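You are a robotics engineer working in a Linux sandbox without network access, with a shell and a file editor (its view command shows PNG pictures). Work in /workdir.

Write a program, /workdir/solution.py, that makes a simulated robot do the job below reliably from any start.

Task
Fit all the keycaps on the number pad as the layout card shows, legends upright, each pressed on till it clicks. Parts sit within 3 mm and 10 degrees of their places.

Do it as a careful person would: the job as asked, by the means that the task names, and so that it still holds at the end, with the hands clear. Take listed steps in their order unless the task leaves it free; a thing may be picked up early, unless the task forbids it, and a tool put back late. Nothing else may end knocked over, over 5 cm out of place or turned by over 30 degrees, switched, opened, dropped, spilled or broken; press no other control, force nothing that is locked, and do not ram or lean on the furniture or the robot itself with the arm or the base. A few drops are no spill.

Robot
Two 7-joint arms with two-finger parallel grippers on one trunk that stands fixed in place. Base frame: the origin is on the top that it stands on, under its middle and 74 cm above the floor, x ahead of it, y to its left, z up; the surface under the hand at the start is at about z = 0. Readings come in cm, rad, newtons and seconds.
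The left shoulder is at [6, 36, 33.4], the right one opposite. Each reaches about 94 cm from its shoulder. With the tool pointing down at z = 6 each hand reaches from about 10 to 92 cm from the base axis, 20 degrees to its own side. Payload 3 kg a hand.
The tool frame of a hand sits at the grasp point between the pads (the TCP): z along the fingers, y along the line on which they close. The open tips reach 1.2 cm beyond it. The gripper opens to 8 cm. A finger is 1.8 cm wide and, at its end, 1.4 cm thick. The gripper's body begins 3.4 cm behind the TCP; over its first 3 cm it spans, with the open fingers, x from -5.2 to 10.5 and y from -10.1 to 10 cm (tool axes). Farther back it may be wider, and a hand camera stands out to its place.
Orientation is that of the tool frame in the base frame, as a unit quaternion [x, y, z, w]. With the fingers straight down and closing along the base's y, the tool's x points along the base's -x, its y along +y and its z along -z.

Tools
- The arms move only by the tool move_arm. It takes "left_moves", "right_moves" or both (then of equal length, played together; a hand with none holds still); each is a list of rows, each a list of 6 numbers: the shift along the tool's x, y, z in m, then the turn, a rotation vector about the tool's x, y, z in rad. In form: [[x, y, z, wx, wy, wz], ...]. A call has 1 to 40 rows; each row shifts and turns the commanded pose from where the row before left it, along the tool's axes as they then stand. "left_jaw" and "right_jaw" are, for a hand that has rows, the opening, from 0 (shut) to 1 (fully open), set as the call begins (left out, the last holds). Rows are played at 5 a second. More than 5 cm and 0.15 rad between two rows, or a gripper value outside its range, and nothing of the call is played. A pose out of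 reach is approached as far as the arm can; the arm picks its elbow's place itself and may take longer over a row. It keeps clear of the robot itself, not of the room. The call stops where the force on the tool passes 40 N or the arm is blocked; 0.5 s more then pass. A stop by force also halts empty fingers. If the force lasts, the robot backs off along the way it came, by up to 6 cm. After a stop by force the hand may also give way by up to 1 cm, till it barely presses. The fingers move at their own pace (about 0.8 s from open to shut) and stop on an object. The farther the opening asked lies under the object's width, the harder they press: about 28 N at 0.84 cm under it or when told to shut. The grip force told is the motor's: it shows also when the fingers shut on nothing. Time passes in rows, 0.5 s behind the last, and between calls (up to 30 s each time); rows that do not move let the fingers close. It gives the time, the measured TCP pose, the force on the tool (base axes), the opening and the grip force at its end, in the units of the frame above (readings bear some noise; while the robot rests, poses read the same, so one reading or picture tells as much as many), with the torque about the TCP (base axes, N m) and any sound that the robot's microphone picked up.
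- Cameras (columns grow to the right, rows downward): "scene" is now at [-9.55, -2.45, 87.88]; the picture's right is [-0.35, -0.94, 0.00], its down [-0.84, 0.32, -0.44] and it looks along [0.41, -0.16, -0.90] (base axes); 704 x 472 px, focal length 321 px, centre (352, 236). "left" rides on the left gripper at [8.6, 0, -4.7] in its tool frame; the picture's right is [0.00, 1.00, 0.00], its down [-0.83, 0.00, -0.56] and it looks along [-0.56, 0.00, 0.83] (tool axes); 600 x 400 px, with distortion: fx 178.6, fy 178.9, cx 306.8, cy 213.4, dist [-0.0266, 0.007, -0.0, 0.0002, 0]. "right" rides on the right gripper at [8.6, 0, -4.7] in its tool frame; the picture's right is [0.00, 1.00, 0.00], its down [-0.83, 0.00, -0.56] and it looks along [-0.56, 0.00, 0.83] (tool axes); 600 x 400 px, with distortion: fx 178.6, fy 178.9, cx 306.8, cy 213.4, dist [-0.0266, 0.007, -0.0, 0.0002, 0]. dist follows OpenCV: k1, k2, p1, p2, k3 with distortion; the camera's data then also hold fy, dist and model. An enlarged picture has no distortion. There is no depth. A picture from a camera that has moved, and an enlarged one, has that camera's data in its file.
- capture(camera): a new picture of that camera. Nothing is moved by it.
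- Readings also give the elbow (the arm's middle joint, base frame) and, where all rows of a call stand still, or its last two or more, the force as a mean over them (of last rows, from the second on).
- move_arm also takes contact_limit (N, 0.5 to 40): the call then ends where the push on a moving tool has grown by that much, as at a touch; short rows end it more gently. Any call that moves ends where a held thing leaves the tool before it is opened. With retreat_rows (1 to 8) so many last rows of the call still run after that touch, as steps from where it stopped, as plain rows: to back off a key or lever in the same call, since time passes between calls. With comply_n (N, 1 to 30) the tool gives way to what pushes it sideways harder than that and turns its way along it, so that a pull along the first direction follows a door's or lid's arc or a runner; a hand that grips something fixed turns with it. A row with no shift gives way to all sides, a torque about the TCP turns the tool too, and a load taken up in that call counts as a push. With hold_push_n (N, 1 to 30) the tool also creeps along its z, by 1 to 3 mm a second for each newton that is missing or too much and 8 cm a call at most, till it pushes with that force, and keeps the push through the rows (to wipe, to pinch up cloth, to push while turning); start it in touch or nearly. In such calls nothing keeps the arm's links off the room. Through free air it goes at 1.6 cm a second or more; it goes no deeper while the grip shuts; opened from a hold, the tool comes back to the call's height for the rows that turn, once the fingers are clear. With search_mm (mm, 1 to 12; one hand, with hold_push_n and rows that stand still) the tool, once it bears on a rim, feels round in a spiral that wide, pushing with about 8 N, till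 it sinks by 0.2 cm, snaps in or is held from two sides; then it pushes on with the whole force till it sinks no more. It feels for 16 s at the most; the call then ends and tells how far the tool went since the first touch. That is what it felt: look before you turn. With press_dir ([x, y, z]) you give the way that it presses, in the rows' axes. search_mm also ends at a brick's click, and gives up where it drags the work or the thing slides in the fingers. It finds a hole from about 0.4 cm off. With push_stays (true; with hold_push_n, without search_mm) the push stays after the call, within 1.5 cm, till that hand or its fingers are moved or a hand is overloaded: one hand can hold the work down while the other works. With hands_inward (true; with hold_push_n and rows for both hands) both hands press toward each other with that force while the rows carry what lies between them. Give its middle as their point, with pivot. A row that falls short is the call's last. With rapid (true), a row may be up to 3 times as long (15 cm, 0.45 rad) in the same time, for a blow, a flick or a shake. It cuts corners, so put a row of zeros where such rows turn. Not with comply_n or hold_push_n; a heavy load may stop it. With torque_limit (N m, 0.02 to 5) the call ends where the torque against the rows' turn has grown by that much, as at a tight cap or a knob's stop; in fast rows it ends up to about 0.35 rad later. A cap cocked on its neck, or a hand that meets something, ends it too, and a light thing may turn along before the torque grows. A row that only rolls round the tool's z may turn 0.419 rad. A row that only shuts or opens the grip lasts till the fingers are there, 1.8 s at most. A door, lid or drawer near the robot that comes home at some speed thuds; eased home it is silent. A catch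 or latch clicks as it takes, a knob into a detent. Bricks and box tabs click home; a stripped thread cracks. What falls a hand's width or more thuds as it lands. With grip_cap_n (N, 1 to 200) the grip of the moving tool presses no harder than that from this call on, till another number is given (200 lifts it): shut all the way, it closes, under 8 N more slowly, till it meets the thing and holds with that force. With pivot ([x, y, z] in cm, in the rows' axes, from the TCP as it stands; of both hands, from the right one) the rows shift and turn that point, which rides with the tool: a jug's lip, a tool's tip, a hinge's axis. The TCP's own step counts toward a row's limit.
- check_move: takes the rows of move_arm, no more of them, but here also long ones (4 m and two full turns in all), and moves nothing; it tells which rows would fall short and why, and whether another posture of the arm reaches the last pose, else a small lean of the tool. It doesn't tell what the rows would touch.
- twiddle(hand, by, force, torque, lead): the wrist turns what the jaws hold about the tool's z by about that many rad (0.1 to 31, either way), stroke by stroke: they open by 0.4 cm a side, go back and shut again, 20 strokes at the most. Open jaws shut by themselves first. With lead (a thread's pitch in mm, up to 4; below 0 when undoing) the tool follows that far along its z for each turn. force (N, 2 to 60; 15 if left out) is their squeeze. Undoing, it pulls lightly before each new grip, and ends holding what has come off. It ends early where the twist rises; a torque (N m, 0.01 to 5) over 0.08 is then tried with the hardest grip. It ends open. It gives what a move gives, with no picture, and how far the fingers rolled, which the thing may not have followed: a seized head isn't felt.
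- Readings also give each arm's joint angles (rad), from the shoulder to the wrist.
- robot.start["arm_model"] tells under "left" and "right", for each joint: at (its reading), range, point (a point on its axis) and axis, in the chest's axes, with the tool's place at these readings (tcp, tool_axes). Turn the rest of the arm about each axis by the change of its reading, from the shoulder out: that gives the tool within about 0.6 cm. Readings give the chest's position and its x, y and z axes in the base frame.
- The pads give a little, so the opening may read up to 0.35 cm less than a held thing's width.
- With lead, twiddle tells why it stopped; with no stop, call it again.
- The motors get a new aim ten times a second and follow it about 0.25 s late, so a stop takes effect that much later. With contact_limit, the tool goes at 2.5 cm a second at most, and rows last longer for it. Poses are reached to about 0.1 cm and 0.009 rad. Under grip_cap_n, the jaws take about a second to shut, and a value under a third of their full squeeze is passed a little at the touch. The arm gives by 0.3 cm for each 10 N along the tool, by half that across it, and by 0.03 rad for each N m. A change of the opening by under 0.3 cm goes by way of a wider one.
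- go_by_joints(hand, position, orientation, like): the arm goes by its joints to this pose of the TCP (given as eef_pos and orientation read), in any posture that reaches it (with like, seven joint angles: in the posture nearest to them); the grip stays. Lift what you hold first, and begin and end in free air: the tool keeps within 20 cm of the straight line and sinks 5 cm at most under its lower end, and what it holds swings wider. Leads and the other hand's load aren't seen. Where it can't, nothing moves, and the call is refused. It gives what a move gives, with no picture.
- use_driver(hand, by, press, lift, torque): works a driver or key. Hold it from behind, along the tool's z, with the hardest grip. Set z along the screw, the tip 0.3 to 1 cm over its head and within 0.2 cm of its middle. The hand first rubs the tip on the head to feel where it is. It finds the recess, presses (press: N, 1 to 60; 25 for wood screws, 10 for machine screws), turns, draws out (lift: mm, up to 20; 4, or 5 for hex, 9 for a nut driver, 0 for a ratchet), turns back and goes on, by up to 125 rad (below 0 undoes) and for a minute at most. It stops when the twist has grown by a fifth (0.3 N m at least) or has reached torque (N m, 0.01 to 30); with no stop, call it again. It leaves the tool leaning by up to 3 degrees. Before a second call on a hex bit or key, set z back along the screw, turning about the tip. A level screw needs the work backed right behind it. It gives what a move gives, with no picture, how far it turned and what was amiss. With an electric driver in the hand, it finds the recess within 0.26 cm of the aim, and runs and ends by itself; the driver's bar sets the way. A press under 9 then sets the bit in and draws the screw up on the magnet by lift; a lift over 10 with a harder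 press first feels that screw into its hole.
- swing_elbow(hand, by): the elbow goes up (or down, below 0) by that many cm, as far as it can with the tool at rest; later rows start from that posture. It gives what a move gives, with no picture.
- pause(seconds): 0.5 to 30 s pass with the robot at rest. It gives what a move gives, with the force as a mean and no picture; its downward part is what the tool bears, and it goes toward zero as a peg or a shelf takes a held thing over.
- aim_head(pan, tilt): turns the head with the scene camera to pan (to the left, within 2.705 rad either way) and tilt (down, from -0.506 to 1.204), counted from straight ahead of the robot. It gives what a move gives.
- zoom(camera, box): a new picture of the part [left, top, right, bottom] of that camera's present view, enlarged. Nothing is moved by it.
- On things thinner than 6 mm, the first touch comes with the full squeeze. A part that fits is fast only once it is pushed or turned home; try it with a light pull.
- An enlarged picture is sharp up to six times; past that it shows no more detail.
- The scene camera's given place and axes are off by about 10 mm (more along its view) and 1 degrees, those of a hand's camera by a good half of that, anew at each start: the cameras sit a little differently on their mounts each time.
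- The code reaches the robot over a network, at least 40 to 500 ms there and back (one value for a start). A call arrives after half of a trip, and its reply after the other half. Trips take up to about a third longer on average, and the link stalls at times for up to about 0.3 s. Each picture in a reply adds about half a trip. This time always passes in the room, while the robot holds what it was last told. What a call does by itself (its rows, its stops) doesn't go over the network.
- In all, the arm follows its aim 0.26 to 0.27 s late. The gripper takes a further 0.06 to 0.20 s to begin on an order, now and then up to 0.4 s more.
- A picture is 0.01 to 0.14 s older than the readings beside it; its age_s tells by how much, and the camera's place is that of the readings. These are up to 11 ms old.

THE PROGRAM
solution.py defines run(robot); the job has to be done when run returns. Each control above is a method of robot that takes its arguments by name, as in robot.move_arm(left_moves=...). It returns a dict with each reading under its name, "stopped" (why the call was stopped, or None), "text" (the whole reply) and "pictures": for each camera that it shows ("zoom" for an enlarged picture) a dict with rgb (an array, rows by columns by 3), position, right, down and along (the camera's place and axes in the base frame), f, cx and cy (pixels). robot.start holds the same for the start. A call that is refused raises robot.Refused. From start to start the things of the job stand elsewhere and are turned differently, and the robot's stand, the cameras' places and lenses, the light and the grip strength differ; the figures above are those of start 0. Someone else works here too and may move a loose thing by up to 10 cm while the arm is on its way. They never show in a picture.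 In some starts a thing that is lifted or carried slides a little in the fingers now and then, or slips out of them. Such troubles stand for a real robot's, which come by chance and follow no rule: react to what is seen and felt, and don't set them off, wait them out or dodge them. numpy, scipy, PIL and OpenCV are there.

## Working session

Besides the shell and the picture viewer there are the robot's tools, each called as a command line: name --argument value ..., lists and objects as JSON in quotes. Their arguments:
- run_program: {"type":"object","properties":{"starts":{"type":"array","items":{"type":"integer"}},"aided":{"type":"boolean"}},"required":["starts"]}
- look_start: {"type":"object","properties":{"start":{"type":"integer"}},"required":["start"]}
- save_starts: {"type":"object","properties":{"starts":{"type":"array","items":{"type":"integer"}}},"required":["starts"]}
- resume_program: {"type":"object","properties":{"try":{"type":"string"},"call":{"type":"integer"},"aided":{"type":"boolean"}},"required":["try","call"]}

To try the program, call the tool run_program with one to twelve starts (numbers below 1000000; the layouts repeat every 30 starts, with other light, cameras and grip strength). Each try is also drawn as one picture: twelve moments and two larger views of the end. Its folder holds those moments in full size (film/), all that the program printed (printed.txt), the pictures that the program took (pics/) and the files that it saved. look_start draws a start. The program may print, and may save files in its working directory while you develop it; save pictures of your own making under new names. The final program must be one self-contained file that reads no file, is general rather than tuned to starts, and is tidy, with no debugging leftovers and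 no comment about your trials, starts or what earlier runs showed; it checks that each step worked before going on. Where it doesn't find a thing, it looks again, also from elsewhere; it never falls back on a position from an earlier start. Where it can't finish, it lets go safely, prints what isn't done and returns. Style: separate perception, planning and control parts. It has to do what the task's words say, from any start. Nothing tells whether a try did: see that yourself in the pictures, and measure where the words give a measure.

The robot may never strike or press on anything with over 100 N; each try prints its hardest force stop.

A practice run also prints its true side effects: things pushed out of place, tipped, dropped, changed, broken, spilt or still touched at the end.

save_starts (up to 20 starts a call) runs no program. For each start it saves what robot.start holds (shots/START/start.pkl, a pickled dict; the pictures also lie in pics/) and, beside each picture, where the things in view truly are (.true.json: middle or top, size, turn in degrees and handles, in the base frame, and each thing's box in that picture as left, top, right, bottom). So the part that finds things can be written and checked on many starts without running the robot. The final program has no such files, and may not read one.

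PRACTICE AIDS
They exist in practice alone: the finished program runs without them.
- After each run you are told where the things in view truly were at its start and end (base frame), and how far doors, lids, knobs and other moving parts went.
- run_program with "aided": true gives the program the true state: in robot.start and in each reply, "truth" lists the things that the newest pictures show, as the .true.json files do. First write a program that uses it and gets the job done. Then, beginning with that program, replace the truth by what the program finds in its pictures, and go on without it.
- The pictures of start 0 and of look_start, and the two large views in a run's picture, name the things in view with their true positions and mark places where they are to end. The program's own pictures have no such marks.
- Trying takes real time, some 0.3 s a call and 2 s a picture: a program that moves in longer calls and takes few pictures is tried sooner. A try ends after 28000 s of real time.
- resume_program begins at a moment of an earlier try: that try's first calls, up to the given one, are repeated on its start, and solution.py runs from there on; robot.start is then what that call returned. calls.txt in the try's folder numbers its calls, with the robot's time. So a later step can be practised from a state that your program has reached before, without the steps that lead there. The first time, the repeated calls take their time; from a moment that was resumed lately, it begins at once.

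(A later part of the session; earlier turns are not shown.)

```bash
cd /workdir && cat src/p3.py src/devtail.py dev.py dat.py pv.py rp.py lay.py
```

```text
# ======================================================================================
# Control
# ======================================================================================

class Setback(Exception):
    """A step did not work; the job goes on from what can be seen afterwards."""


class Arm:
    """One arm with its gripper and camera."""

    def __init__(self, robot, side):
        self.robot, self.side = robot, side
        self.lens = robot.start['pictures'][side]
        self.camera_error = None
        self.clicked = False
        self.parked = False
        self.pose = np.zeros(5)
        self.read(robot.start)
        self.resume()

    def read(self, reply):
        self.position = np.array(reply[self.side + '_eef_pos'])
        self.turn = Rotation.from_quat(reply[self.side + '_orientation'])
        self.force = np.array(reply.get(self.side + '_mean force', reply[self.side + '_wrist_force']))
        self.opening = reply[self.side + '_opening']
        self.clicked |= any('heard' in line and ('snap' in line or 'click' in line)
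                            for line in reply['text'].splitlines())

    def measured(self):
        y = self.turn.apply([0, 1, 0])
        yaw = np.degrees(np.arctan2(-y[0], y[1]))
        z = (spin(-yaw) * self.turn).apply([0, 0, 1])
        return np.r_[self.position, self.pose[3] + wrap(yaw - self.pose[3]), np.degrees(np.arctan2(-z[0], -z[2]))]

    def resume(self):
        """Take the measured pose for the commanded one."""
        self.aim, self.pose = (self.position, self.turn), self.measured()

    def at(self, part):
        return self.position + self.turn.apply(part)

    def rows(self, poses, step, sweep):
        """Rows through the poses, each with the commanded pose that it leads to."""
        (position, turn), last, rows = self.aim, self.pose, []
        for pose in poses:
            count = np.ceil(max(np.linalg.norm(pose[:3] - last[:3]) / step, np.linalg.norm(pose[3:] - last[3:]) / sweep))
            for between in np.linspace(last, pose, int(count) + 1)[1:]:
                shift = np.round(turn.inv().apply(between[:3] - position) / 100, 4)
                twist = np.round((turn.inv() * attitude(*between[3:])).as_rotvec(), 3)
                position, turn = position + 100 * turn.apply(shift), turn * Rotation.from_rotvec(twist)
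                rows.append((np.r_[shift, twist].tolist(), (position, turn), between))
            last = pose
        return rows

    def reaches(self, poses):
        rows = [row for row, _, _ in self.rows(poses, 25, 50)]
        try:
            return not rows or 'fall short' not in self.robot.check_move(**{self.side + '_moves': rows})['text']
        except self.robot.Refused:
            return False

    def move(self, poses, step=4.5, opening=None, still=0, **options):
        """Play the way through the poses; gives why it was stopped, or None."""
        rows = self.rows(poses, step, 7.5)
        rows += [([0.0] * 6, *(rows[-1][1:] if rows else (self.aim, self.pose)))] * still
        if opening is not None:
            options[self.side + '_jaw'] = opening / 8
        for first in range(0, len(rows), 40):
            batch = rows[first:first + 40]
            reply = self.robot.move_arm(**{self.side + '_moves': [row for row, _, _ in batch]}, **options)
            self.read(reply)
            self.aim, self.pose = batch[-1][1:]
            if reply['stopped']:
                if 'measured' in reply['stopped']:
                    self.resume()
                return reply['stopped']
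        return None

    def travel(self, poses, step=4.5, **options):
        """Go through free air, and make sure of arriving."""
        for _ in range(3):
            stopped = self.move(poses, step, still=1, **options)
            if stopped:
                raise Setback(f'the {self.side} arm was stopped: {stopped}')
            if np.linalg.norm(self.position - self.aim[0]) < 0.5 and (self.turn.inv() * self.aim[1]).magnitude() < 0.03:
                return
            self.resume()
            poses = poses[-1:]
        raise Setback(f'the {self.side} arm fell short')

    def settle(self, part, point, tolerance=0.04, tries=8):
        """Creep till a part of the hand is at a point; gives the error left on the level."""
        for _ in range(tries):
            error = point - self.at(part)
            if np.hypot(*error[:2]) < tolerance and abs(error[2]) < 2 * tolerance:
                break
            if self.move([self.pose + np.r_[0.6 * error, 0, 0]], 0.3):
                raise Setback('the hand was stopped at fine work')
        return np.hypot(*(point - self.at(part))[:2])

    def swing(self, shoulder_angle):
        """Swing the arm by its joints, high over everything, with a natural posture."""
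        bearing = -np.degrees(shoulder_angle) * OUTWARD[self.side]
        pose = np.r_[SHOULDERS[self.side] + spin(bearing).apply([45, 0, 0])[:2], 40, bearing, 0]
        self.read(self.robot.go_by_joints(hand=self.side, position=pose[:3].tolist(),
                                          orientation=attitude(*pose[3:]).as_quat().tolist(),
                                          like=[shoulder_angle, -0.3, 0, 2.2, 0, 1.1, 0]))
        self.pose = pose
        self.resume()

    def rise(self):
        self.travel([np.r_[self.pose[:2], max(self.pose[2], 38), self.pose[3:]]])

    def look(self, point, radius):
        """An enlarged picture of what lies within the radius of a point."""
        eye = dict(self.lens, position=self.at(CAMERA), right=self.turn.apply([0, 1, 0]),
                   down=self.turn.apply([-0.83, 0, -0.56]), along=self.turn.apply([-0.56, 0, 0.83]))
        box = zoom_box(View(eye, self.camera_error), point, radius)
        return View(self.robot.zoom(camera=self.side, box=box)['pictures']['zoom'], self.camera_error)

    def in_the_way(self, held=None):
        """Points round the fingers, and round the cap that they hold."""
        points = [self.at(finger_points(self.opening))]
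        if held is not None:
            points.append(self.at(held.place(cap_shape(cap_size(held.key)))))
        return np.vstack(points)


def zoom_box(view, point, radius):
    height, width = view.rgb.shape[:2]
    half = np.array([1.5, 1]) * radius * view.f / max((point - view.position) @ view.axes[:, 2], 1)
    half = np.minimum(half, [width / 2, height / 2])
    centre = np.clip(view.project(point), half, [width, height] - half)
    return [int(v) for v in np.r_[centre - half, centre + half]]


class Job:
    """The whole job: survey, calibrate, then fit one cap after the other."""

    def __init__(self, robot):
        self.robot = robot
        self.arms = {side: Arm(robot, side) for side in SHOULDERS}
        self.scene_map = SceneMap()
        self.legends = None
        self.pad = None
        self.tents = []
        self.glimpsed = {}  # loose caps as the scene camera has them
        self.measured = {}  # loose caps as a hand's camera has them
        self.seated = set()
        self.failures = {}

    @property
    def bench(self):
        caps = {key: replace(cap, position=np.r_[self.scene_map(cap.position), cap.position[2]])
                for key, cap in self.glimpsed.items()}
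        return Bench([self.scene_map(foot) for foot in self.tents], self.pad, {**caps, **self.measured})

    def covers(self):
        return {key: self.legends[key].colour for key in self.seated}

    def forget(self, key):
        self.glimpsed.pop(key, None)
        self.measured.pop(key, None)

    # ---- getting about ---------------------------------------------------------------

    def park(self, arm):
        if not arm.parked:
            arm.rise()
            if self.pad is not None:
                arm.swing(0.9)
            arm.swing(0)
            arm.swing(-1.57)
            arm.parked = True

    def enter(self, arm):
        """Bring one arm over the work, with the other out of its way."""
        for other in self.arms.values():
            if other is not arm:
                self.park(other)
        if arm.parked:
            arm.swing(0)
        else:
            arm.rise()
        arm.parked = False
        arm.swing(0.9)

    def find_route(self, arm, goal, then=()):
        return next((way for way in routes(self.bench, arm.pose, goal) if arm.reaches(way + list(then))), None)

    def go_to_any(self, arm, poses, **options):
        for pose in poses:
            way = self.find_route(arm, pose)
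            if way:
                arm.travel(way, **options)
                return True
        return False

    # ---- looking ---------------------------------------------------------------------

    def scene_zoom(self, box):
        return View(self.robot.zoom(camera='scene', box=[int(v) for v in box])['pictures']['zoom'])

    def scene(self, pan=0.0, tilt=1.2):
        self.robot.aim_head(pan=pan, tilt=tilt)
        return View(self.robot.capture(camera='scene')['pictures']['scene'])

    def read_card(self):
        for pan, tilt in ((0, 1.2), (0, 0.9), (0.4, 0.9), (-0.4, 0.9)):
            wide = self.scene(pan, tilt)
            box = find_chart(wide)
            if box is not None:
                wider = np.array(box) + np.array([-1, 0, 1, 0]) * (box[2] - box[0]) / 3
                self.legends = read_chart(self.scene_zoom(np.clip(wider, 0, wide.rgb.shape[1::-1] * 2)))
                if self.legends:
                    return
        raise Setback('the layout card could not be read')

    def survey(self):
        """Look the work top over with the scene camera, both arms out of the picture."""
        for arm in self.arms.values():
            self.park(arm)
        wide = self.scene()
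        self.tents = find_tents(wide) or self.tents
        tiles = [self.scene_zoom(zoom_box(wide, np.array([x, y, 1.0]), 12))
                 for x in (9, 28, 47) for y in (36, 12, -12, -36)]
        self.measured = {}
        self.glimpsed = find_caps(tiles, self.legends, set(KEYS) - self.seated)
        return find_pad(tiles, self.covers(), (5, 48, -35, 35))

    def calibrate(self, arm):
        """Learn how the hand's camera sits, from the pad's stems seen from all round."""
        sightings = []
        for group in calibration_poses(self.bench, arm.side):
            if self.go_to_any(arm, group, opening=2.2):
                view = arm.look(self.pad.place([0, 0], STEM_LEVEL), 8.5)
                x, y = self.pad.x, self.pad.y
                pad = find_pad([view], {}, (x - 6, x + 6, y - 6, y + 6))
                if pad is not None:
                    self.pad = pad
                    sightings.append((view, see_stems(view, pad, KEYS)))
        if len(sightings) < 4:
            raise Setback(f'the {arm.side} camera saw the pad from too few sides')
        error, pad, misfit = calibrate(sightings, self.pad)
        print('calibrated', arm.side, len(sightings), error.round(3), round(misfit, 4))
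        if misfit > 0.04:
            raise Setback(f'the {arm.side} camera could not be calibrated')
        arm.camera_error, self.pad = error, pad

    def search(self, arm, point, keys):
        """Look for caps round a point with the hand's camera."""
        if self.go_to_any(arm, looking_poses(self.bench, arm.side, point, 24)[:8]):
            self.measured.update(find_caps([arm.look(point, 12)], self.legends, keys))

    def sight(self, arm, cap, radius):
        found = find_caps([arm.look(cap.position + [0, 0, 0.6], radius)], self.legends, [cap.key]).get(cap.key)
        if found is None:
            self.forget(cap.key)
            self.search(arm, cap.position, [cap.key])
            raise Setback('the cap was not where it had been seen')
        self.measured[cap.key] = found
        if np.linalg.norm(found.position - cap.position) > 2.0 or abs(wrap(found.yaw - cap.yaw)) > 10:
            self.glimpsed.pop(cap.key, None)
            raise Setback('the cap has been moved')
        return found

    def find_pad_again(self, arm):
        centre = self.pad.place([0, 0], STEM_LEVEL)
        for height in (24, 32):
            if self.go_to_any(arm, looking_poses(self.bench, arm.side, centre, height)[:8], step=3):
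                view = arm.look(centre, 0.7 * height)
                pad = find_pad([view], self.covers(), (centre[0] - 14, centre[0] + 14, centre[1] - 14, centre[1] + 14))
                pad = pad and track_pad(view, pad, self.seated, self.legends, arm.in_the_way())[0]
                if pad:
                    self.pad = pad
                    return
        raise Setback('the pad was not found')

    # ---- handling a cap --------------------------------------------------------------

    def pick(self, arm, cap, grip, way):
        """Measure the cap, grip it and lift it; gives its pose in the tool's frame."""
        arm.travel(way, opening=grip.opening)
        far = self.sight(arm, cap, 5)
        arm.travel([raised(grip.pose(arm.side, far), NEAR_LOOK + far.position[2] * 0)], 2.5)
        cap, misfit = measure_cap(far, self.sight(arm, far, 3.2))
        self.measured[cap.key] = cap
        if cap.key in self.glimpsed:
            self.scene_map.learn(self.glimpsed.pop(cap.key).position, cap.position)
        pose = grip.pose(arm.side, cap)
        point = pose[:3] + attitude(*pose[3:]).apply(grip.part)
        arm.move([raised(pose, 0.7)], 1.0)
        arm.settle(grip.part, point + [0, 0, 0.7], 0.1, 3)
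        if arm.move([arm.pose + np.r_[point - arm.at(grip.part), 0, 0] * [0.5, 0.5, 1, 0, 0]], 0.3, contact_limit=6):
            arm.move([raised(arm.pose, 3)], 1.5)
            raise Setback('a finger met something beside the cap')
        arm.settle(grip.part, point, 0.06, 4)
        arm.move([], opening=0, still=3, grip_cap_n=8)
        if not 0.55 * (grip.opening - 0.8) < arm.opening < grip.opening - 0.3:
            arm.move([], opening=grip.opening, still=2)
            arm.move([raised(arm.pose, 3)], 1.5)
            raise Setback('the fingers did not close on the cap')
        self.forget(cap.key)
        inward = arm.turn.inv()
        return Cap(cap.key, inward.apply(cap.position - arm.position) * [1, 0, 1], inward * cap.turn)

    def lift(self, arm, held):
        arm.travel([raised(arm.pose, HOVER_LEVEL - arm.at(held.position)[2])], 1.0)

    def over(self, arm, held, grip, target):
        """The hand's pose that holds the cap at the target's place."""
        return for_arm(arm.side, pose_at(target.position, target.yaw + grip.twist, grip.pitch, held.position))

    def lay_on_stem(self, arm, held, grip):
        key = held.key
        for _ in range(3):
            way = self.find_route(arm, self.over(arm, held, grip, self.pad.cap(key, HOVER_LEVEL)))
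            if way is None:
                raise Setback('there is no way to the pad')
            arm.travel(way, 3.0)
            view = arm.look(self.pad.place(KEY_XY[key], STEM_LEVEL), 5)
            pad, seen = track_pad(view, self.pad, self.seated, self.legends, arm.in_the_way(held))
            if pad is None:
                self.find_pad_again(arm)
                continue
            shift = np.linalg.norm(pad.cap(key).position - self.pad.cap(key).position)
            self.pad = pad
            if key in seen and shift < 0.4:
                break
        else:
            raise Setback('the stem was not seen')
        above, down = self.pad.cap(key, RESTING_LEVEL + 0.45), self.pad.cap(key, RESTING_LEVEL - 0.03)
        arm.move([self.over(arm, held, grip, above)], 0.7)
        for _ in range(4):
            arm.settle(held.position, above.position)
            arm.move([raised(arm.pose, down.position[2] - arm.at(held.position)[2])], 0.1, still=2)
            if arm.force[2] > 6:
                raise Setback('something lies in the way on the pad')
            if arm.settle(held.position, down.position, 0.06, 3) < 0.07:
                break
            arm.move([raised(arm.pose, 0.45)], 0.3)
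        arm.move([], opening=2.2, still=3)
        arm.move([raised(arm.pose, 0.6)], 0.2)
        arm.travel([raised(arm.pose, NEAR_LOOK)], 1.5)

    def lies_right(self, arm, key, level):
        cap = self.pad.cap(key, level)
        score, position = read_legend(arm.look(cap.position + [0, 0, 1], 3.2), cap, self.legends[key], margin=10)
        print('  lies', key, level, round(score, 2), (position - cap.position).round(2))
        return score > LEGIBLE + 0.1 and np.linalg.norm(position - cap.position) < 0.17

    def press(self, arm, key):
        """Press the cap home with the shut fingers, till it clicks."""
        top = self.pad.place(KEY_XY[key], RESTING_LEVEL + CAP_HEIGHT)
        arm.move([], opening=0, still=3)
        arm.move([pose_at(top + [0, 0, 0.6], arm.pose[3], PITCH, PRESS)], 1.0)
        arm.settle(PRESS, top + [0, 0, 0.6], 0.1, 3)
        arm.clicked = False
        for depth in (0.25, 0.65, 0.8, 0.9, 1.0):
            stopped = arm.move([raised(arm.pose, top[2] - depth - arm.pose[2] - attitude(*arm.pose[3:]).apply(PRESS)[2])],
                               0.2, still=2)
            print('  press', depth, arm.at(PRESS).round(2), arm.force, arm.clicked)
            if arm.clicked or stopped or arm.force[2] > (5 if depth < 0.3 else 13):
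                break
        arm.move([raised(arm.pose, 1.2)], 0.3)
        arm.travel([raised(arm.pose, NEAR_LOOK)], 1.5)
        if not arm.clicked:
            raise Setback('the cap did not click')

    def put_down(self, arm, held, grip):
        """Set the held cap on a free spot, turned so that it can be seated from there."""
        for spot in free_spots(self.bench, held.key)[:12]:
            yaws = sorted(range(0, 360, 30), key=lambda yaw: abs(wrap(yaw + grip.twist - arm.pose[3])))
            for yaw in yaws:
                target = Cap(held.key, spot, spin(yaw))
                pose = self.over(arm, held, grip, target)
                if (strain(arm.side, pose) > 1.5 or self.bench.room_to_grip(pose, grip.opening, held.key) < 0.5
                        or not any(seating_grips(self.bench, side, target) for side in self.arms)):
                    continue
                way = self.find_route(arm, raised(pose, HOVER_LEVEL), [pose])
                if way:
                    arm.travel(way + [raised(pose, 1.4)], 3.0)
                    arm.move([raised(pose, -0.1)], 0.1, contact_limit=2)
                    arm.move([], opening=grip.opening + 0.3, still=3)
                    self.measured[held.key] = replace(target, position=np.r_[arm.at(held.position)[:2], 0.2])
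                    arm.travel([raised(arm.pose, 4)], 1.0)
                    return
        raise Setback('there is no place to put the cap down')

    def plan(self, arm, cap, options, seat):
        """The first of the grips that the arm can follow through, with the way there."""
        for _, grip in options[:8]:
            take = grip.pose(arm.side, cap)
            then = [take, raised(take, HOVER_LEVEL)]
            if seat:
                put = grip.pose(arm.side, self.pad.cap(cap.key))
                onward = next(routes(self.bench, then[-1], raised(put, HOVER_LEVEL - SEATED_LEVEL)), None)
                if onward is None:
                    continue
                then += onward + [raised(put, -0.5)]
            way = self.find_route(arm, raised(take, FAR_LOOK), then)
            if way:
                return grip, way
        return None

    def seat(self, arm, cap):
        plan = self.plan(arm, cap, seating_grips(self.bench, arm.side, cap), True)
        if plan is None:
            return False
        grip, way = plan
        held = self.pick(arm, cap, grip, way)
        self.lift(arm, held)
        self.lay_on_stem(arm, held, grip)
        if not self.lies_right(arm, cap.key, RESTING_LEVEL):
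            raise Setback('the cap does not lie level on its stem')
        self.press(arm, cap.key)
        self.seated.add(cap.key)
        self.lies_right(arm, cap.key, SEATED_LEVEL)
        return True

    def fetch(self, arm, cap):
        plan = self.plan(arm, cap, fetching_grips(self.bench, arm.side, cap), False)
        if plan is None:
            return False
        grip, way = plan
        held = self.pick(arm, cap, grip, way)
        self.lift(arm, held)
        self.put_down(arm, held, grip)
        return True

    # ---- the order of work -----------------------------------------------------------

    def next_step(self, arm, other, refused):
        """The cheapest thing that this arm can do next: (action, cap), or None."""
        bench, steps = self.bench, []
        for key, cap in bench.caps.items():
            if self.failures.get(key, 0) > 5:
                continue
            own, others = (seating_grips(bench, a.side, cap) if (a.side, 'seat', key) not in refused else []
                           for a in (arm, other))
            if own and not (others and own[0][0] > others[0][0] + 1.5):
                steps.append((own[0][0], self.seat, cap))
            elif not own and not others and (arm.side, 'fetch', key) not in refused:
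                grips = fetching_grips(bench, arm.side, cap)
                if grips:
                    steps.append((20 + grips[0][0], self.fetch, cap))
        return min(steps, key=lambda step: step[0])[1:] if steps else None

    def shift(self, arm, other, refused):
        """Let one arm do all that it can; gives whether there was anything."""
        busy = False
        while True:
            step = self.next_step(arm, other, refused)
            if step is None:
                return busy
            if arm.parked:
                self.enter(arm)
            action, cap = step
            busy = True
            print(action.__name__, arm.side, cap.key, cap.position.round(1), round(cap.yaw))
            try:
                if action(arm, cap):
                    refused -= {entry for entry in refused if entry[2] == cap.key}
                else:
                    print('  refused')
                    refused.add((arm.side, action.__name__, cap.key))
            except Setback as setback:
                print('  setback:', setback)
                self.failures[cap.key] = self.failures.get(cap.key, 0) + 1
                if arm.opening < 2:
                    arm.move([], opening=2.4, still=3)
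                arm.travel([raised(arm.pose, max(0, 10 - arm.pose[2]))], 2)

    def prepare(self):
        for arm in self.arms.values():
            arm.rise()
        for arm in sorted(self.arms.values(), key=lambda a: -a.position[1] * OUTWARD[a.side]):
            self.park(arm)
        self.read_card()
        seen = self.pad = self.survey()
        if seen is None:
            raise Setback('the pad was not found')
        for arm in self.arms.values():
            self.enter(arm)
            self.calibrate(arm)
        self.scene_map.learn(seen.place([0, 0], 0), self.pad.place([0, 0], 0))

    def do(self):
        self.prepare()
        arms = [self.arms['right'], self.arms['left']]
        for _ in range(3):
            refused = set()
            while any([self.shift(*arms, refused), self.shift(*arms[::-1], refused)]):
                pass
            if len(self.seated) == len(KEYS):
                break
            self.survey()
            for arm, point in ((arms[0], (7, 0)), (arms[0], (18, 38)), (arms[1], (18, -38))):
                missing = set(KEYS) - self.seated - set(self.bench.caps)
                if missing:
                    self.enter(arm)
                    self.search(arm, np.r_[point, 0.0], missing)
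        for arm in arms:
            self.park(arm)


def run(robot):
    job = Job(robot)
    try:
        job.do()
    except Setback as setback:
        print('Gave up:', setback)
    print('not done:', sorted(set(KEYS) - job.seated))

# ---- development harness
import time as _time, pickle as _pickle, traceback as _tb, builtins as _b
NAMES=['num lock','slash','star','seven','eight','nine','four','five','six','one','two','three','minus','plus','enter','zero','dot']
_LOG=open('log.txt','w'); _TR={}; _PICS=[]; _ST={'n':0,'t':0,'pic':0}
def print(*a): _b.print(f"[{_ST['n']} p{_ST['pic']} {_ST['t']:.0f}s]",*a,file=_LOG,flush=True)
class _Proxy:
    def __init__(s,r): s._r=r; s.start=r.start; s.Refused=r.Refused; s._f=open('replies.txt','w')
    def __getattr__(s,n):
        def f(**k):
            try: L=getattr(s._r,n)(**k)
            except s._r.Refused as e: print('REFUSED',n,str(e)[:200]); raise
            _ST['n']+=1; _ST['t']=L.get('t',_ST['t'])
            for t in L.get('truth',[]) if L.get('pictures') else []: _TR[t['name']]=t
            for p in L.get('pictures',{}).values():
                _ST['pic']+=1; q=dict(p); q['rgb']=cv2.imencode('.png',p['rgb'])[1]; q['n']=_ST['n']; q['truth']=L.get('truth')
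                _pickle.dump(q,open(f"v{_ST['pic']:03d}.pkl",'wb'))
            s._f.write(f"--- {_ST['n']} {n} {({a:(b if 'moves' not in a else len(b)) for a,b in k.items()})}\n{L['text'][:900]}\n"); s._f.flush()
            if L.get('stopped'): print('   STOP',L['stopped'][:150])
            if 'heard' in L['text'] and 'snap' not in L['text']: print('   HEARD',[l for l in L['text'].splitlines() if 'heard' in l])
            return L
        return f
def _truth(k): return _TR.get(NAMES[k]+' keycap')
def _wrap(cls,name,after):
    o=getattr(cls,name)
    def f(*a,**k):
        r=o(*a,**k); after(r,*a); return r
    f.__name__=name; setattr(cls,name,f)
_mc=measure_cap
def measure_cap(far,near):
    z=fit_cap([far.sighting,near.sighting],near,True)[0].position[2]; c,m=_mc(far,near); t=_truth(c.key)
    print('  measured',NAMES[c.key],c.position.round(2),round(c.yaw,1),'z',round(z,2),'misfit',round(m,3),t and ('err',(c.position-t['centre']+[0,0,.6]).round(2),round(wrap(c.yaw-t['yaw']),1))); return c,m
def _held(r,job,arm,*a): print('  held',r.position.round(2),'opening',arm.opening,'grip',a[1],'joints',None)
_wrap(Job,'pick',_held)
_run=run
def run(robot):
    t0=_time.time()
    try: _run(_Proxy(robot))
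    except Exception: print(_tb.format_exc()); _b.print(_tb.format_exc()[-600:])
    print('real',round(_time.time()-t0)); _b.print(''.join(l for l in open('log.txt') if 'not done' in l.lower() or 'Gave' in l)[-300:])
from dat import *
exec(''.join(open(f'src/{n}.py').read() for n in('p0','p1','p1b')))
NAMES=['num lock','slash','star','seven','eight','nine','four','five','six','one','two','three','minus','plus','enter','zero','dot']
import pickle,glob,numpy as np
from PIL import Image
def load(s,run='019'): return pickle.load(open(f'runs/{run}_start{s}/data.pkl','rb'))
STARTS=[300,305,309,311,314,317,318,325,326,327]
def sheet(ims,cols,out='pics/m.png',scale=1):
    ims=[Image.fromarray(np.asarray(i).astype('uint8')).convert('RGB') for i in ims]
    ims=[i.resize((int(i.width*scale),int(i.height*scale)),Image.LANCZOS) for i in ims]
    w=max(i.width for i in ims);h=max(i.height for i in ims)
    M=Image.new('RGB',(w*cols,h*((len(ims)+cols-1)//cols)))
    for k,i in enumerate(ims): M.paste(i,((k%cols)*w,(k//cols)*h))
    M.save(out)
import sys,pickle,cv2,numpy as np
from dat import sheet
def pic(run,i):
    q=pickle.load(open(f'/workdir/runs/{run}/v{int(i):03d}.pkl','rb')); q['rgb']=cv2.imdecode(q['rgb'],1); return q
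if __name__=='__main__':
    run=sys.argv[1]; cols=int(sys.argv[2]); sc=float(sys.argv[3]); ims=[]
    for i in sys.argv[4:]:
        r,i=i.split(':') if ':' in i else (run,i)
        im=pic(r,i)['rgb'].copy(); cv2.putText(im,i,(4,24),0,.8,(255,255,0),2); ims.append(im)
    sheet(ims,cols,scale=sc)
import sys,re
run=sys.argv[1]; T=open(f'/workdir/runs/{run}/replies.txt').read().split('--- ')[1:]
want=set()
for a in sys.argv[2:]:
    lo,_,hi=a.partition('-'); want|=set(range(int(lo),int(hi or lo)+1))
for t in T:
    n=int(t.split()[0])
    if n in want:
        L=t.splitlines(); side='left' if 'left' in L[0] else 'right'
        if 'check_move' in L[0] or len(sys.argv)>90: print(L[0],' '.join(L[1:])[:330])
        else: print(L[0][:90],' '.join(re.sub(side+'_','',l) for l in L[1:] if (l.startswith(side) and any(w in l for w in('pos','force:','opening','joint')) and 'gripper' not in l) or 'heard' in l or 'short' in l)[:330])
import json,glob,numpy as np
def things(s):
    T={}
    for f in sorted(glob.glob(f'shots/{s}/pics/*.true.json')):
        for t in json.load(open(f))['things']: T.setdefault(t['name'],t)
    return T
if __name__=='__main__':
  for s in range(30):
    T=things(s); caps={k.replace(' keycap',''):v for k,v in T.items() if 'keycap' in k}
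    card=[v for k,v in T.items() if 'layout' in k]
    pad=T['number pad']; out=f"{s} n={len(caps)} pad {pad['centre'][:2]} {pad['yaw']}"
    if card:
        c=card[0]; a=np.radians(c['yaw']); ex=np.array([np.cos(a),np.sin(a)]); ey=np.array([-ex[1],ex[0]])
        d=[]
        for k,v in caps.items():
            q=np.array(v['centre'][:2])-c['centre'][:2]; u,w=q@ex,q@ey
            d.append((round(np.hypot(max(0,abs(u)-21),max(0,abs(w)-9.65)),1),round(u),k))
        out+=f" card {sorted(d)[:3]}"
    P=np.array([v['centre'][:2] for v in caps.values()])
    D=np.linalg.norm(P[:,None]-P[None],axis=2)+np.eye(len(P))*99
    a=np.radians(pad['yaw']); ex=np.array([np.cos(a),np.sin(a)]); ey=np.array([-ex[1],ex[0]]); q=P-pad['centre'][:2]
    dp=np.hypot(np.maximum(0,abs(q@ex)-4.5),np.maximum(0,abs(q@ey)-5.85))
    out+=f" nn {D.min():.1f} pad {dp.min():.1f} mast {P[np.argmin(np.linalg.norm(P,axis=1))]} base {np.linalg.norm(np.c_[P[:,0]-6,abs(P[:,1])-36],axis=1).min():.1f}"
    print(out.replace('np.float64',''))
```

```bash
cd /workdir && ls runs | tr '\n' ' ' && echo && ls runs/023* | head -30 && for r in runs/022* runs/023*; do echo $r; head -60 $r/log.txt | cut -c1-220; break; done
```

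```text
002_start1 004_start1 005_start1 006_start1 007_start1 008_start1 009_start1 009_start31 009_start61 009_start91 010_start1 011_start1 012_start1 013_start1 013_start121 013_start151 013_start181 013_start211 013_start241 013_start271 013_start31 013_start61 013_start91 014_start151 014_start211 014_start241 014_start91 015_start1 016_start1 016_start121 016_start151 016_start181 016_start241 016_start91 017_start1 017_start91 018_start1 018_start121 018_start151 018_start241 018_start271 018_start91 019_start300 019_start305 019_start309 019_start311 019_start314 019_start317 019_start318 019_start325 019_start326 019_start327 020_start326 021_start1 021_start5 022_start0 022_start16 022_start3 022_start7 023_start0 023_start7 024_start7 025_start7 
runs/023_start0:
calls.txt
film
film.png
log.txt
pics
printed.txt
replies.txt
solution.py

runs/023_start7:
calls.txt
film
film.png
log.txt
pics
printed.txt
replies.txt
solution.py
v001.pkl
runs/022_start0
[22 p5 43s] parked 90 58 [-1.497, 0.061, -0.077, 1.817, 0.005, 1.264, -0.005]
[42 p5 43s] -95 11.2  5.3? 2.4? 2.3? 2.6? 2.8? |  6.1? 3.3? 3.3? 3.6? 3.7? |  6.9? 4.5? 4.3? 4.5? 5.6? |  8.1? 6.6? 6.8o 6.5o 0.8?
[62 p5 43s] -95 13  3.4? 0.5? 1.1? 0.8? 0.9? |  4.0? 1.5? 1.4? 1.7? 1.8? |  5.0? 2.5? 2.5? 2.5? 3.8? |  6.2? 4.9? 4.9o 4.6o 6.7?
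[82 p5 43s] -95 16  3.5? 4.7? 1.7?  -    -   |  1.0? 3.4? 0.9?  -    -   |  1.9?  -    -    -   0.9? |  3.2? 1.6? 1.6o 1.8o 3.9?
[102 p5 43s] -50 11.2  2.9? 2.9? 2.7? 3.0? 3.0? |  3.4? 4.0? 3.6? 3.8? 3.8? |  4.6? 5.2? 4.9? 4.9? 5.7? |  3.1o 4.0o 3.4o 8.5o 0.5?
[122 p5 43s] -50 13  1.1? 1.1? 0.8? 1.2? 1.2? |  1.7? 2.1? 1.7? 1.9? 1.8? |  2.7? 3.1? 2.9? 2.9? 4.1? |  0.8o 1.8o 0.7o 6.1o 7.0?
[142 p5 43s] -50 16   -    -    -    -    -   |   -    -    -    -    -   |   -    -    -    -   1.0? |  5.4o 5.7o 4.9o 2.3o 4.1?
[162 p5 43s] -5 11.2  2.9? 2.8? 3.0? 2.9o 1.1o |  3.8o 3.7? 3.4? 3.5? 8.3o |  8.0o 8.3o 8.3o 8.0o 7.9o | 12.7o11.5o 9.9o 7.1o 4.1o
[182 p5 43s] -5 13  1.0? 0.9? 1.0? 0.8? 7.3o |  1.9o 1.9? 1.5? 1.6? 5.2o |  6.1o 6.1o 6.2o 6.0o 6.0o | 11.5o10.6o 8.8o 6.1o 2.5o
[202 p5 43s] -5 16   -    -    -    -   4.1o |   -    -    -    -   1.0o |  2.7o 2.7o 2.8o 2.5o 2.6o |  8.6o 8.2o 6.5o 3.1o 6.9o
[203 p5 60s] parked 130 58 [-2.028, 0.061, -0.246, 1.819, 0.014, 1.267, -0.007]
[223 p5 60s] -95 11.2  5.3? 2.4? 2.3? 2.6? 2.8? |  6.1? 3.3? 3.3? 3.6? 3.7? |  6.9? 4.5? 4.3? 4.5? 5.6? |  8.1? 7.2o 1.4o 3.1o 3.2o
[243 p5 60s] -95 13  3.4? 0.5? 0.5? 0.8? 0.9? |  4.0? 1.5? 1.4? 1.7? 1.8? |  5.0? 2.5? 2.5? 2.5? 3.8? |  6.2? 5.4o 7.7o 8.2o 7.7o
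[263 p5 60s] -95 16  3.2? 4.7? 1.7?  -    -   |  1.0? 3.1? 1.1?  -    -   |  1.9?  -    -    -   0.9? |  3.2? 2.0o 4.5o 5.2o 4.5o
[283 p5 60s] -50 11.2  2.9? 2.9? 2.7? 3.0? 3.0? |  3.4? 4.0? 3.6? 3.8? 3.8? |  4.6? 5.2? 4.9? 4.9? 5.7? |  7.7? 7.2o 7.1o 7.0? 0.5?
[303 p5 60s] -50 13  1.1? 1.1? 0.8? 1.2? 1.2? |  1.7? 2.1? 1.7? 1.9? 1.8? |  2.7? 3.1? 2.9? 2.9? 4.1? |  5.9? 5.2? 5.2? 5.1? 7.0?
[323 p5 60s] -50 16   -    -    -    -    -   |   -    -    -    -    -   |   -    -    -    -   1.0? |  2.8? 2.0o 2.0? 2.0? 4.1?
[343 p5 60s] -5 11.2  2.9? 2.8? 2.5? 2.9? 3.0? |  3.8? 3.7? 3.4? 5.1o 4.0? |  5.8o 5.8o 5.8o 5.6o 5.6o |  7.7o 6.4o 4.8o 2.1o 8.1?
[363 p5 60s] -5 13  1.0? 0.9? 0.6o 0.6? 1.0? |  1.9? 1.9? 1.5? 3.0o 1.9? |  3.7o 3.8o 3.8o 3.5o 3.6o |  5.8o 5.2o 3.5o 8.2o 6.4?
[383 p5 60s] -5 16   -    -    -    -    -   |   -    -    -    -    -   |   -    -    -    -   3.1? |  7.1o 8.3o 7.8o 5.0o 3.6?
[384 p5 75s] parked 160 58 [-2.681, 0.054, -0.115, 1.826, 0.01, 1.257, -0.007]
[404 p5 75s] -95 11.2  5.3? 2.4? 2.3? 2.6? 2.8? |  6.1? 3.4o 3.3? 3.6? 3.7? |  7.4o 7.5o 7.5o 7.5o 7.5o |  2.1o 4.9o 7.3o 9.2o10.3o
[424 p5 75s] -95 13  3.4? 0.5? 0.5? 0.8? 0.9? |  4.0? 1.5o 1.4? 1.7? 1.8? |  5.4o 5.6o 5.7o 5.6o 5.6o |  8.3o 3.7o 6.2o 8.3o 9.2o
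[444 p5 75s] -95 16  3.2? 4.7? 1.7?  -    -   |  1.0? 3.1? 1.1?  -    -   |  2.3o 2.4o 2.5o 2.4o 2.4o |  5.3o 8.1o 3.3o 5.6o 5.3o
[464 p5 75s] -50 11.2  2.9? 2.9? 2.7? 3.0? 3.0o |  3.4? 4.0? 3.6? 3.8? 3.8? |  4.6? 5.2? 4.9? 4.9? 5.7? |  1.0o 7.1o 0.5o 1.0o 0.5o
[484 p5 75s] -50 13  1.1? 1.1? 0.8? 1.2? 1.2? |  1.7? 2.1? 1.7? 1.9? 1.8? |  2.7? 3.1? 2.9? 2.9? 4.1? |  7.0o 6.5o 6.7o 7.4o 7.0o
[504 p5 75s] -50 16   -    -    -    -    -   |   -    -    -    -    -   |   -    -    -    -   1.0? |  3.6o 2.9o 3.4o 4.3o 4.1o
[524 p5 75s] -5 11.2  3.1o 2.8o 2.4o 2.5? 3.6o |  5.0o 4.6o 4.6o 4.7o 5.2o |  5.2? 5.0? 5.2? 5.1? 5.0? |  1.1o 8.3o 1.2o 6.7? 8.1?
[544 p5 75s] -5 13  1.8o 0.9o 0.6? 0.6? 1.6o |  3.1o 3.1o 2.5o 2.7o 2.1? |  3.1? 3.1? 2.9? 2.9? 4.6o |  6.2o 6.2o 6.2o 4.9o 6.4?
[564 p5 75s] -5 16   -    -    -    -    -   |   -    -    -    -    -   |   -    -    -    -   1.9o |  4.2o 3.1o 3.0o 1.8o 3.6?
[564 p5 75s] real 277
```

```bash
cd /workdir && cat src/x1.py src/x2.py; cat runs/02*/log.txt | grep -a -E "STOP|HEARD|REFUSED" | sed 's/^\[[^]]*\]//' | sed 's/[0-9.]\+/N/g' | sort | uniq -c | sort -rn | head -20; grep -h -a -A16 "contact_limit" runs/02*/replies.txt | grep -a -i -E "stopped|contact" | sed 's/[0-9.]\+/N/g' | sort | uniq -c | sort -rn | head
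```

```text
import re
def _exp(robot):
    job=Job(robot); L,R=job.arms['left'],job.arms['right']
    for a in (L,R): a.rise()
    for a in sorted((L,R),key=lambda a:-a.position[1]*OUTWARD[a.side]): job.park(a)
    for pan in (2.5,-2.5,1.5,-1.5): job.scene(pan,0.75)
    job.scene()
    if not TEST: return
    R.swing(0); R.swing(0.9)
    R.travel([np.array([28,10,20,120,0.])])
    def sw(arm,ang,r,like):
        b=ang*OUTWARD[arm.side]; pose=np.r_[SHOULDERS[arm.side]+spin(b).apply([r,0,0])[:2],40,b,0]
        rep=robot.go_by_joints(hand=arm.side,position=pose[:3].tolist(),orientation=attitude(*pose[3:]).as_quat().tolist(),like=[-np.radians(ang)]+like)
        print('parked',ang,r,rep['left_joint angles'])
    for ang,r,like in ((90,58,[.2,0,1.7,0,1.2,0]),(130,58,[.2,0,1.7,0,1.2,0]),(160,58,[.2,0,1.7,0,1.2,0])):
        sw(L,ang,r,like)
        for b in (-95,-50,-5):
            for d in (11.2,13,16):
                out=[]
                for pitch in (-18,-10,0,15):
                    o=''
                    for off in (-40,-20,0,20,40):
                        p=np.r_[SHOULDERS['left']+spin(b).apply([d,0,0])[:2],0.4]; yaw=b+180+off
                        take=pose_at(p,yaw,pitch,np.array([0,0,1.2])); pre=take+np.r_[spin(b).apply([8,0,5]),0,0]
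                        rows=[x for x,_,_ in R.rows([np.r_[28,12,12,yaw,pitch],pre,raised(take,3),take],25,50)]
                        t=robot.check_move(right_moves=rows)['text']
                        m=re.search(r'short by ([\d.]+) cm',t)
                        o+=(f"{float(m.group(1)):4.1f}"+('o' if 'other arm' in t else 's' if 'stretch' in t else '?')) if m else '  -  '
                    out.append(o)
                print(b,d,' | '.join(out))
def _run(robot):
    global TEST
    TEST=abs(robot.start['left_eef_pos'][0]-56.81)<0.05
    _exp(robot)
import re
def _run(robot):
    job=Job(robot); L,R=job.arms['left'],job.arms['right']
    for a in (L,R): a.rise()
    for a in sorted((L,R),key=lambda a:-a.position[1]*OUTWARD[a.side]): job.park(a)
    def sw(arm,ang,r,like):
        b=ang*OUTWARD[arm.side]; pose=np.r_[SHOULDERS[arm.side]+spin(b).apply([r,0,0])[:2],40,b,0]
        rep=robot.go_by_joints(hand=arm.side,position=pose[:3].tolist(),orientation=attitude(*pose[3:]).as_quat().tolist(),like=[-np.radians(ang)]+like)
    sw(L,130,58,[.06,0,1.8,0,1.26,0])
    wide=job.scene()
    R.swing(0); R.swing(0.9)
    R.travel([np.array([28,10,20,120,0.]),np.array([26,14,14,-55,45.])])
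    tip=np.array([0,0,1.2]); P=np.r_[SHOULDERS['left']+spin(-60).apply([13,0,0])[:2],0]
    for yaw,pitch in ((-55,50),(-55,56),(-55,62),(-55,68),(-55,75)):
        try: R.travel([pose_at(P+[0,0,5],yaw,pitch,tip)],opening=2.2)
        except Setback as e: print(pitch,e); continue
        s=R.move([raised(R.pose,-5.2)],0.14,contact_limit=3)
        print(pitch,'tips centre z',R.at(tip).round(2),'low corner',min(R.at([x,0,1.2])[2] for x in(-.9,.9)).round(2),R.force,s and s[:40])
        if pitch in(56,): job.scene_zoom(zoom_box(wide,np.array([16,20,5.]),14))
        R.move([raised(R.pose,4)],1)
      8     STOP stopped in row N (right hand): the force on the tool changed by as much as was asked; the commanded pose now lies on the row's line, as far along as 
      4     STOP stopped in row N (right hand): the held thing left the tool; the commanded pose is now the measured one
      2     STOP stopped in row N (left hand): the force on the tool changed by as much as was asked; the commanded pose now lies on the row's line, as far along as t
      2     HEARD ['heard: thud']
      1     STOP stopped in row N (right hand): the force on the tool passed its limit at N N (the readings are from after the stop); the commanded pose is now the me
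      1     STOP stopped in row N (right hand): the force on the tool changed by as much as was asked; the commanded pose now lies on the row's line, as far along as t
      1     STOP stopped in row N (left hand): the held thing left the tool; the commanded pose is now the measured one
     41 --- N move_arm {'right_moves': N, 'contact_limit': N}
      5 --- N move_arm {'left_moves': N, 'contact_limit': N}
```

```bash
cd /workdir && cat runs/021_start1/log.txt | cut -c1-200 | head -70; sed -n 1,40p runs/021_start1/replies.txt | cut -c1-250; grep -h -a -B3 -A14 "heard" runs/021_start1/replies.txt | head -40 | cut -c1-200; grep -h -a "STOP" runs/02*/log.txt | sed 's/^\[[^]]*\]//' | cut -c1-200| sort | uniq | head -20
```

```text
[54 p26 58s] calibrated left 7 [ 0.159 -0.116  0.387  0.001  0.001  0.012  0.   ] 0.0063
[83 p33 100s] calibrated right 7 [-0.647  0.288 -0.249 -0.008 -0.011  0.01   0.   ] 0.0062
[83 p33 100s] seat right 13 [32.4 -9.4  0.2] -86
[88 p35 111s]   measured plus [32.56 -9.25  0.4 ] -85.6 z 0.49 misfit 0.012 ('err', array([-0.04, -0.15,  0.  ]), np.float64(-0.6))
[94 p35 118s]   held [-0.94 -0.    1.92] opening 1.39 grip Grip(twist=90, pitch=15, opening=2.2) joints None
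[104 p38 125s]   setback: the stem was not seen
[106 p38 128s] seat right 5 [33.7 12.7  0.2] -61
[111 p40 134s]   measured nine [33.37 12.56  0.4 ] -59.2 z 0.52 misfit 0.014 ('err', array([-0.03, -0.04,  0.  ]), np.float64(-0.2))
[114 p40 138s]   held [-0.9  0.   2. ] opening 1.4 grip Grip(twist=90, pitch=15, opening=2.2) joints None
[130 p42 156s]   lies 5 2.4 0.9 [ 0.03 -0.03  0.  ]
[133 p42 161s]   press 0.25 [29.35  2.28  3.31] [ 0.08 -0.23  0.89] False
[134 p42 163s]   press 0.65 [29.35  2.29  3.05] [-0.55  0.94  4.24] True
[137 p43 166s]   lies 5 2.24 0.83 [ 0.03 -0.    0.  ]
[137 p43 166s] seat right 8 [38.1  6.7  0.2] -86
[142 p45 172s]   measured six [38.02  6.79  0.4 ] -84.9 z 0.25 misfit 0.01 ('err', array([-0.28, -0.11,  0.4 ]), np.float64(0.1))
[152 p45 184s]   setback: the fingers did not close on the cap
[153 p45 185s] seat right 8 [38.   6.8  0.4] -85
[158 p47 190s]   measured six [38.3   6.81  0.  ] -84.7 z 0.18 misfit 0.01 ('err', array([-0.  , -0.09,  0.  ]), np.float64(0.3))
[163 p47 197s]   held [-0.86  0.    2.02] opening 1.37 grip Grip(twist=90, pitch=15, opening=2.2) joints None
[183 p49 218s]   lies 8 2.4 0.92 [ 0.03 -0.03  0.  ]
[186 p49 224s]   press 0.25 [27.41  2.49  3.31] [0.19 0.4  1.06] False
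[187 p49 226s]   press 0.65 [27.38  2.39  3.04] [-0.54 -0.64  5.98] True
[190 p50 229s]   lies 8 2.24 0.87 [ 0.03 -0.03  0.  ]
[190 p50 229s] seat right 7 [15.5 12.6  0.2] -149
[195 p52 237s]   measured five [15.57 12.32  0.  ] -148.0 z 0.13 misfit 0.013 ('err', array([-0.03, -0.08,  0.  ]), np.float64(-0.0))
[200 p52 244s]   held [-0.92  0.    2.01] opening 1.34 grip Grip(twist=270, pitch=15, opening=2.2) joints None
[219 p54 264s]   lies 7 2.4 0.92 [-0.   -0.03  0.  ]
[222 p54 270s]   press 0.25 [27.35  4.25  3.17] [-0.14 -0.14  0.65] False
[223 p54 272s]   press 0.65 [27.38  4.25  3.03] [-0.51 -1.38  6.16] True
[226 p55 275s]   lies 7 2.24 0.97 [0. 0. 0.]
[226 p55 275s] seat right 1 [11.2  6.9  0.2] -30
[231 p57 281s]   measured slash [11.22  6.78  0.  ] -28.7 z 0.09 misfit 0.007 ('err', array([-0.08, -0.02,  0.  ]), np.float64(0.3))
[236 p57 287s]   held [-0.94 -0.    1.93] opening 1.4 grip Grip(twist=180, pitch=15, opening=2.2) joints None
[248 p59 302s]   lies 1 2.4 0.97 [0.03 0.03 0.  ]
[251 p59 307s]   press 0.25 [31.24  4.31  3.22] [ 0.03 -0.34  0.5 ] False
[252 p59 309s]   press 0.65 [31.26  4.29  3.05] [ 1.75 -1.31  5.47] True
[255 p60 312s]   lies 1 2.24 0.98 [0.03 0.03 0.  ]
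[255 p60 312s] seat right 9 [ 7.6 13.8  0.2] -15
[260 p62 319s]   measured one [ 7.53 13.77  0.  ] -14.2 z 0.08 misfit 0.009 ('err', array([-0.07, -0.03,  0.  ]), np.float64(-0.2))
[263 p62 324s]   held [-0.86 -0.    2.02] opening 1.37 grip Grip(twist=180, pitch=15, opening=2.2) joints None
[277 p64 342s]   lies 9 2.4 0.98 [-0.03  0.03  0.  ]
[280 p64 347s]   press 0.25 [25.48  6.16  3.28] [-0.19  0.34  0.22] False
[281 p64 349s]   press 0.65 [25.49  6.25  3.04] [-0.35 -2.    5.71] True
[284 p65 352s]   lies 9 2.24 0.96 [0.   0.06 0.  ]
[284 p65 352s] seat right 0 [16.2 22.9  0.2] 178
[305 p65 352s]   refused
[305 p65 352s] seat right 10 [14.7 -3.8  0.2] -57
[310 p67 366s]   measured two [14.73 -3.9   0.  ] -56.0 z 0.13 misfit 0.011 ('err', array([-0.07, -0.1 ,  0.  ]), np.float64(-0.0))
[317 p67 374s]   held [-0.9   0.    1.98] opening 1.33 grip Grip(twist=270, pitch=15, opening=2.2) joints None
[329 p69 387s]   lies 10 2.4 0.96 [0.03 0.03 0.  ]
[333 p69 394s]   press 0.25 [25.36  4.31  3.26] [ 0.22 -0.18  0.51] False
[334 p69 396s]   press 0.65 [25.39  4.32  3.05] [ 0.1  -1.09  4.59] True
[337 p70 399s]   lies 10 2.24 0.97 [0.03 0.03 0.  ]
[337 p70 399s] seat right 14 [35.6 17.   0.2] 108
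[342 p72 408s]   measured enter [35.57 16.98  0.4 ] 109.4 z 0.48 misfit 0.009 ('err', array([-0.03, -0.12,  0.  ]), np.float64(-0.6))
[348 p72 416s]   held [-0.94  0.    1.95] opening 1.4 grip Grip(twist=270, pitch=15, opening=2.2) joints None
[358 p75 426s]   setback: the stem was not seen
[360 p75 429s] seat right 12 [38.6 -1.   0.2] 101
[365 p77 438s]   measured minus [38.81 -1.01  0.  ] 101.7 z 0.04 misfit 0.007 ('err', array([-0.09, -0.11,  0.  ]), np.float64(-1.3))
[373 p77 448s]   held [-0.91  0.    1.99] opening 1.36 grip Grip(twist=270, pitch=15, opening=2.2) joints None
[376 p77 455s]    STOP stopped in row 22 (right hand): the held thing left the tool; the commanded pose is now the measured one
[376 p77 455s]   setback: the right arm was stopped: stopped in row 22 (right hand): the held thing left the tool; the commanded pose is now the measured one
[378 p77 458s] seat right 16 [37.7 13.   0.2] 94
[383 p79 466s]   measured dot [37.62 12.93  0.4 ] 94.8 z 0.47 misfit 0.007 None
[390 p79 474s]   held [-0.92 -0.    1.99] opening 1.37 grip Grip(twist=270, pitch=15, opening=2.2) joints None
[403 p81 492s]   lies 16 2.4 0.92 [-0.03 -0.03  0.  ]
[406 p81 498s]   press 0.25 [23.46  2.52  3.21] [-0.06 -0.04  0.48] False
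[407 p81 500s]   press 0.65 [23.47  2.52  3.04] [-0.12 -0.38  3.25] True
[410 p82 503s]   lies 16 2.24 0.91 [-0.03  0.    0.  ]
[410 p82 503s] seat right 11 [43.7 26.1  0.2] 168
--- 1 move_arm {'left_moves': 5}
t: 1.6
left_eef_pos: [54.81, 27.66, 37.84]
left_orientation: [0.0, 1.0, 0.0, 0.0]
left_wrist_force: [-0.1, 0.6, 0.1]
left_moment: [0.0, -0.01, 0.0]
left_opening: 8.0
left_gripper_force: 0.1
left_joint angles: [0.084, -0.19, 0.08, 2.162, 0.016, 1.168, 0.155]
left_elbow: [8.04, 35.03, 66.2]
right_eef_pos: [55.11, -18.87, 34.84]
right_orientation: [0.0, 1.0, 0.0, 0.0]
right_wrist_force: [-0.2, 0.0, 0.0]
right_moment: [-0.01, 0.0, 0.01]
right_opening: 8.02
right_gripper_force: 0.1
right_joint angles: [0.232, -0.094, 0.101, 2.136, 0.01, 1.1, 0.328]
right_elbow: [10.73, -34.09, 65.7]
left joints allow a turn about the tool's z of: [3.84, -1.92]
chest position: [-0.01, -0.02, 33.39]
chest axes: [[1.0, 0.0, 0.0], [0.0, 1.0, 0.0], [0.0, 0.0, 1.0]]
head pan, tilt: [0.138, 1.166]
--- 2 move_arm {'right_moves': 2}
t: 2.7
left_eef_pos: [54.83, 27.65, 37.82]
left_orientation: [0.0, 1.0, 0.0, 0.0]
left_wrist_force: [-0.4, -0.3, 1.0]
left_moment: [0.03, -0.01, 0.01]
left_opening: 8.0
left_gripper_force: 0.1
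left_joint angles: [0.084, -0.188, 0.08, 2.162, 0.016, 1.168, 0.155]
left_elbow: [8.07, 35.4, 66.03]
right_eef_pos: [54.91, -18.88, 38.0]
right_orientation: [0.0, 1.0, 0.0, 0.0]
right_wrist_force: [0.2, 0.4, 0.9]
right_moment: [-0.01, 0.01, 0.02]
right_opening: 8.02
right_gripper_force: 0.0
right_joint angles: [0.232, -0.12, 0.101, 2.084, 0.014, 1.178, 0.326]
right_elbow: [9.97, -34.12, 65.85]
chest position: [-0.01, -0.02, 33.39]
chest axes: [[1.0, 0.0, 0.0], [0.0, 1.0, 0.0], [0.0, 0.0, 1.0]]
head pan, tilt: [0.002, 1.201]
heard: snap
--- 128 move_arm {'right_moves': 3}
t: 154.3
left_eef_pos: [6.04, 80.97, 39.99]
left_orientation: [-0.707, 0.707, -0.001, 0.0]
left_wrist_force: [-0.4, 0.2, 0.6]
left_moment: [0.01, 0.02, -0.04]
left_opening: 2.21
left_gripper_force: 0.0
left_joint angles: [-1.525, -0.339, -0.042, 2.255, -0.012, 1.227, 0.012]
left_elbow: [5.42, 33.23, 65.78]
right_eef_pos: [28.97, 2.37, 5.09]
right_orientation: [0.0, 0.992, 0.0, -0.128]
right_wrist_force: [0.5, -0.6, 0.4]
right_moment: [-0.01, 0.01, 0.01]
--
chest position: [-0.01, -0.02, 33.39]
chest axes: [[1.0, 0.0, 0.0], [0.0, 1.0, 0.0], [0.0, 0.0, 1.0]]
head pan, tilt: [0.002, 1.201]
heard: snap
--- 135 move_arm {'right_moves': 5}
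t: 164.3
left_eef_pos: [6.04, 80.97, 39.99]
left_orientation: [-0.707, 0.707, -0.001, 0.0]
left_wrist_force: [0.8, -0.6, -0.9]
left_moment: [0.02, 0.0, -0.04]
left_opening: 2.21
left_gripper_force: 0.1
left_joint angles: [-1.525, -0.339, -0.042, 2.255, -0.012, 1.227, 0.012]
left_elbow: [5.42, 33.23, 65.78]
right_eef_pos: [28.69, 2.28, 5.55]
right_orientation: [0.0, 0.992, -0.001, -0.129]
right_wrist_force: [-0.4, 0.1, 0.4]
right_moment: [0.0, 0.01, 0.03]
--
chest position: [-0.01, -0.02, 33.39]
chest axes: [[1.0, 0.0, 0.0001], [0.0, 1.0, 0.0], [-0.0001, 0.0, 1.0]]
    STOP stopped in row 12 (right hand): the force on the tool changed by as much as was asked; the commanded pose now lies on the row's line, as far along as 
    STOP stopped in row 12 (right hand): the held thing left the tool; the commanded pose is now the measured one
    STOP stopped in row 18 (right hand): the force on the tool changed by as much as was asked; the commanded pose now lies on the row's line, as far along as 
    STOP stopped in row 22 (right hand): the held thing left the tool; the commanded pose is now the measured one
    STOP stopped in row 25 (right hand): the force on the tool changed by as much as was asked; the commanded pose now lies on the row's line, as far along as 
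    STOP stopped in row 3 (left hand): the held thing left the tool; the commanded pose is now the measured one
    STOP stopped in row 3 (right hand): the held thing left the tool; the commanded pose is now the measured one
    STOP stopped in row 30 (right hand): the force on the tool changed by as much as was asked; the commanded pose now lies on the row's line, as far along as 
    STOP stopped in row 34 (left hand): the force on the tool changed by as much as was asked; the commanded pose now lies on the row's line, as far along as t
    STOP stopped in row 35 (right hand): the force on the tool changed by as much as was asked; the commanded pose now lies on the row's line, as far along as 
    STOP stopped in row 36 (left hand): the force on the tool changed by as much as was asked; the commanded pose now lies on the row's line, as far along as t
    STOP stopped in row 38 (right hand): the force on the tool changed by as much as was asked; the commanded pose now lies on the row's line, as far along as 
    STOP stopped in row 4 (right hand): the force on the tool passed its limit at 40 N (the readings are from after the stop); the commanded pose is now the me
    STOP stopped in row 7 (right hand): the force on the tool changed by as much as was asked; the commanded pose now lies on the row's line, as far along as t
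    STOP stopped in row 7 (right hand): the held thing left the tool; the commanded pose is now the measured one
```

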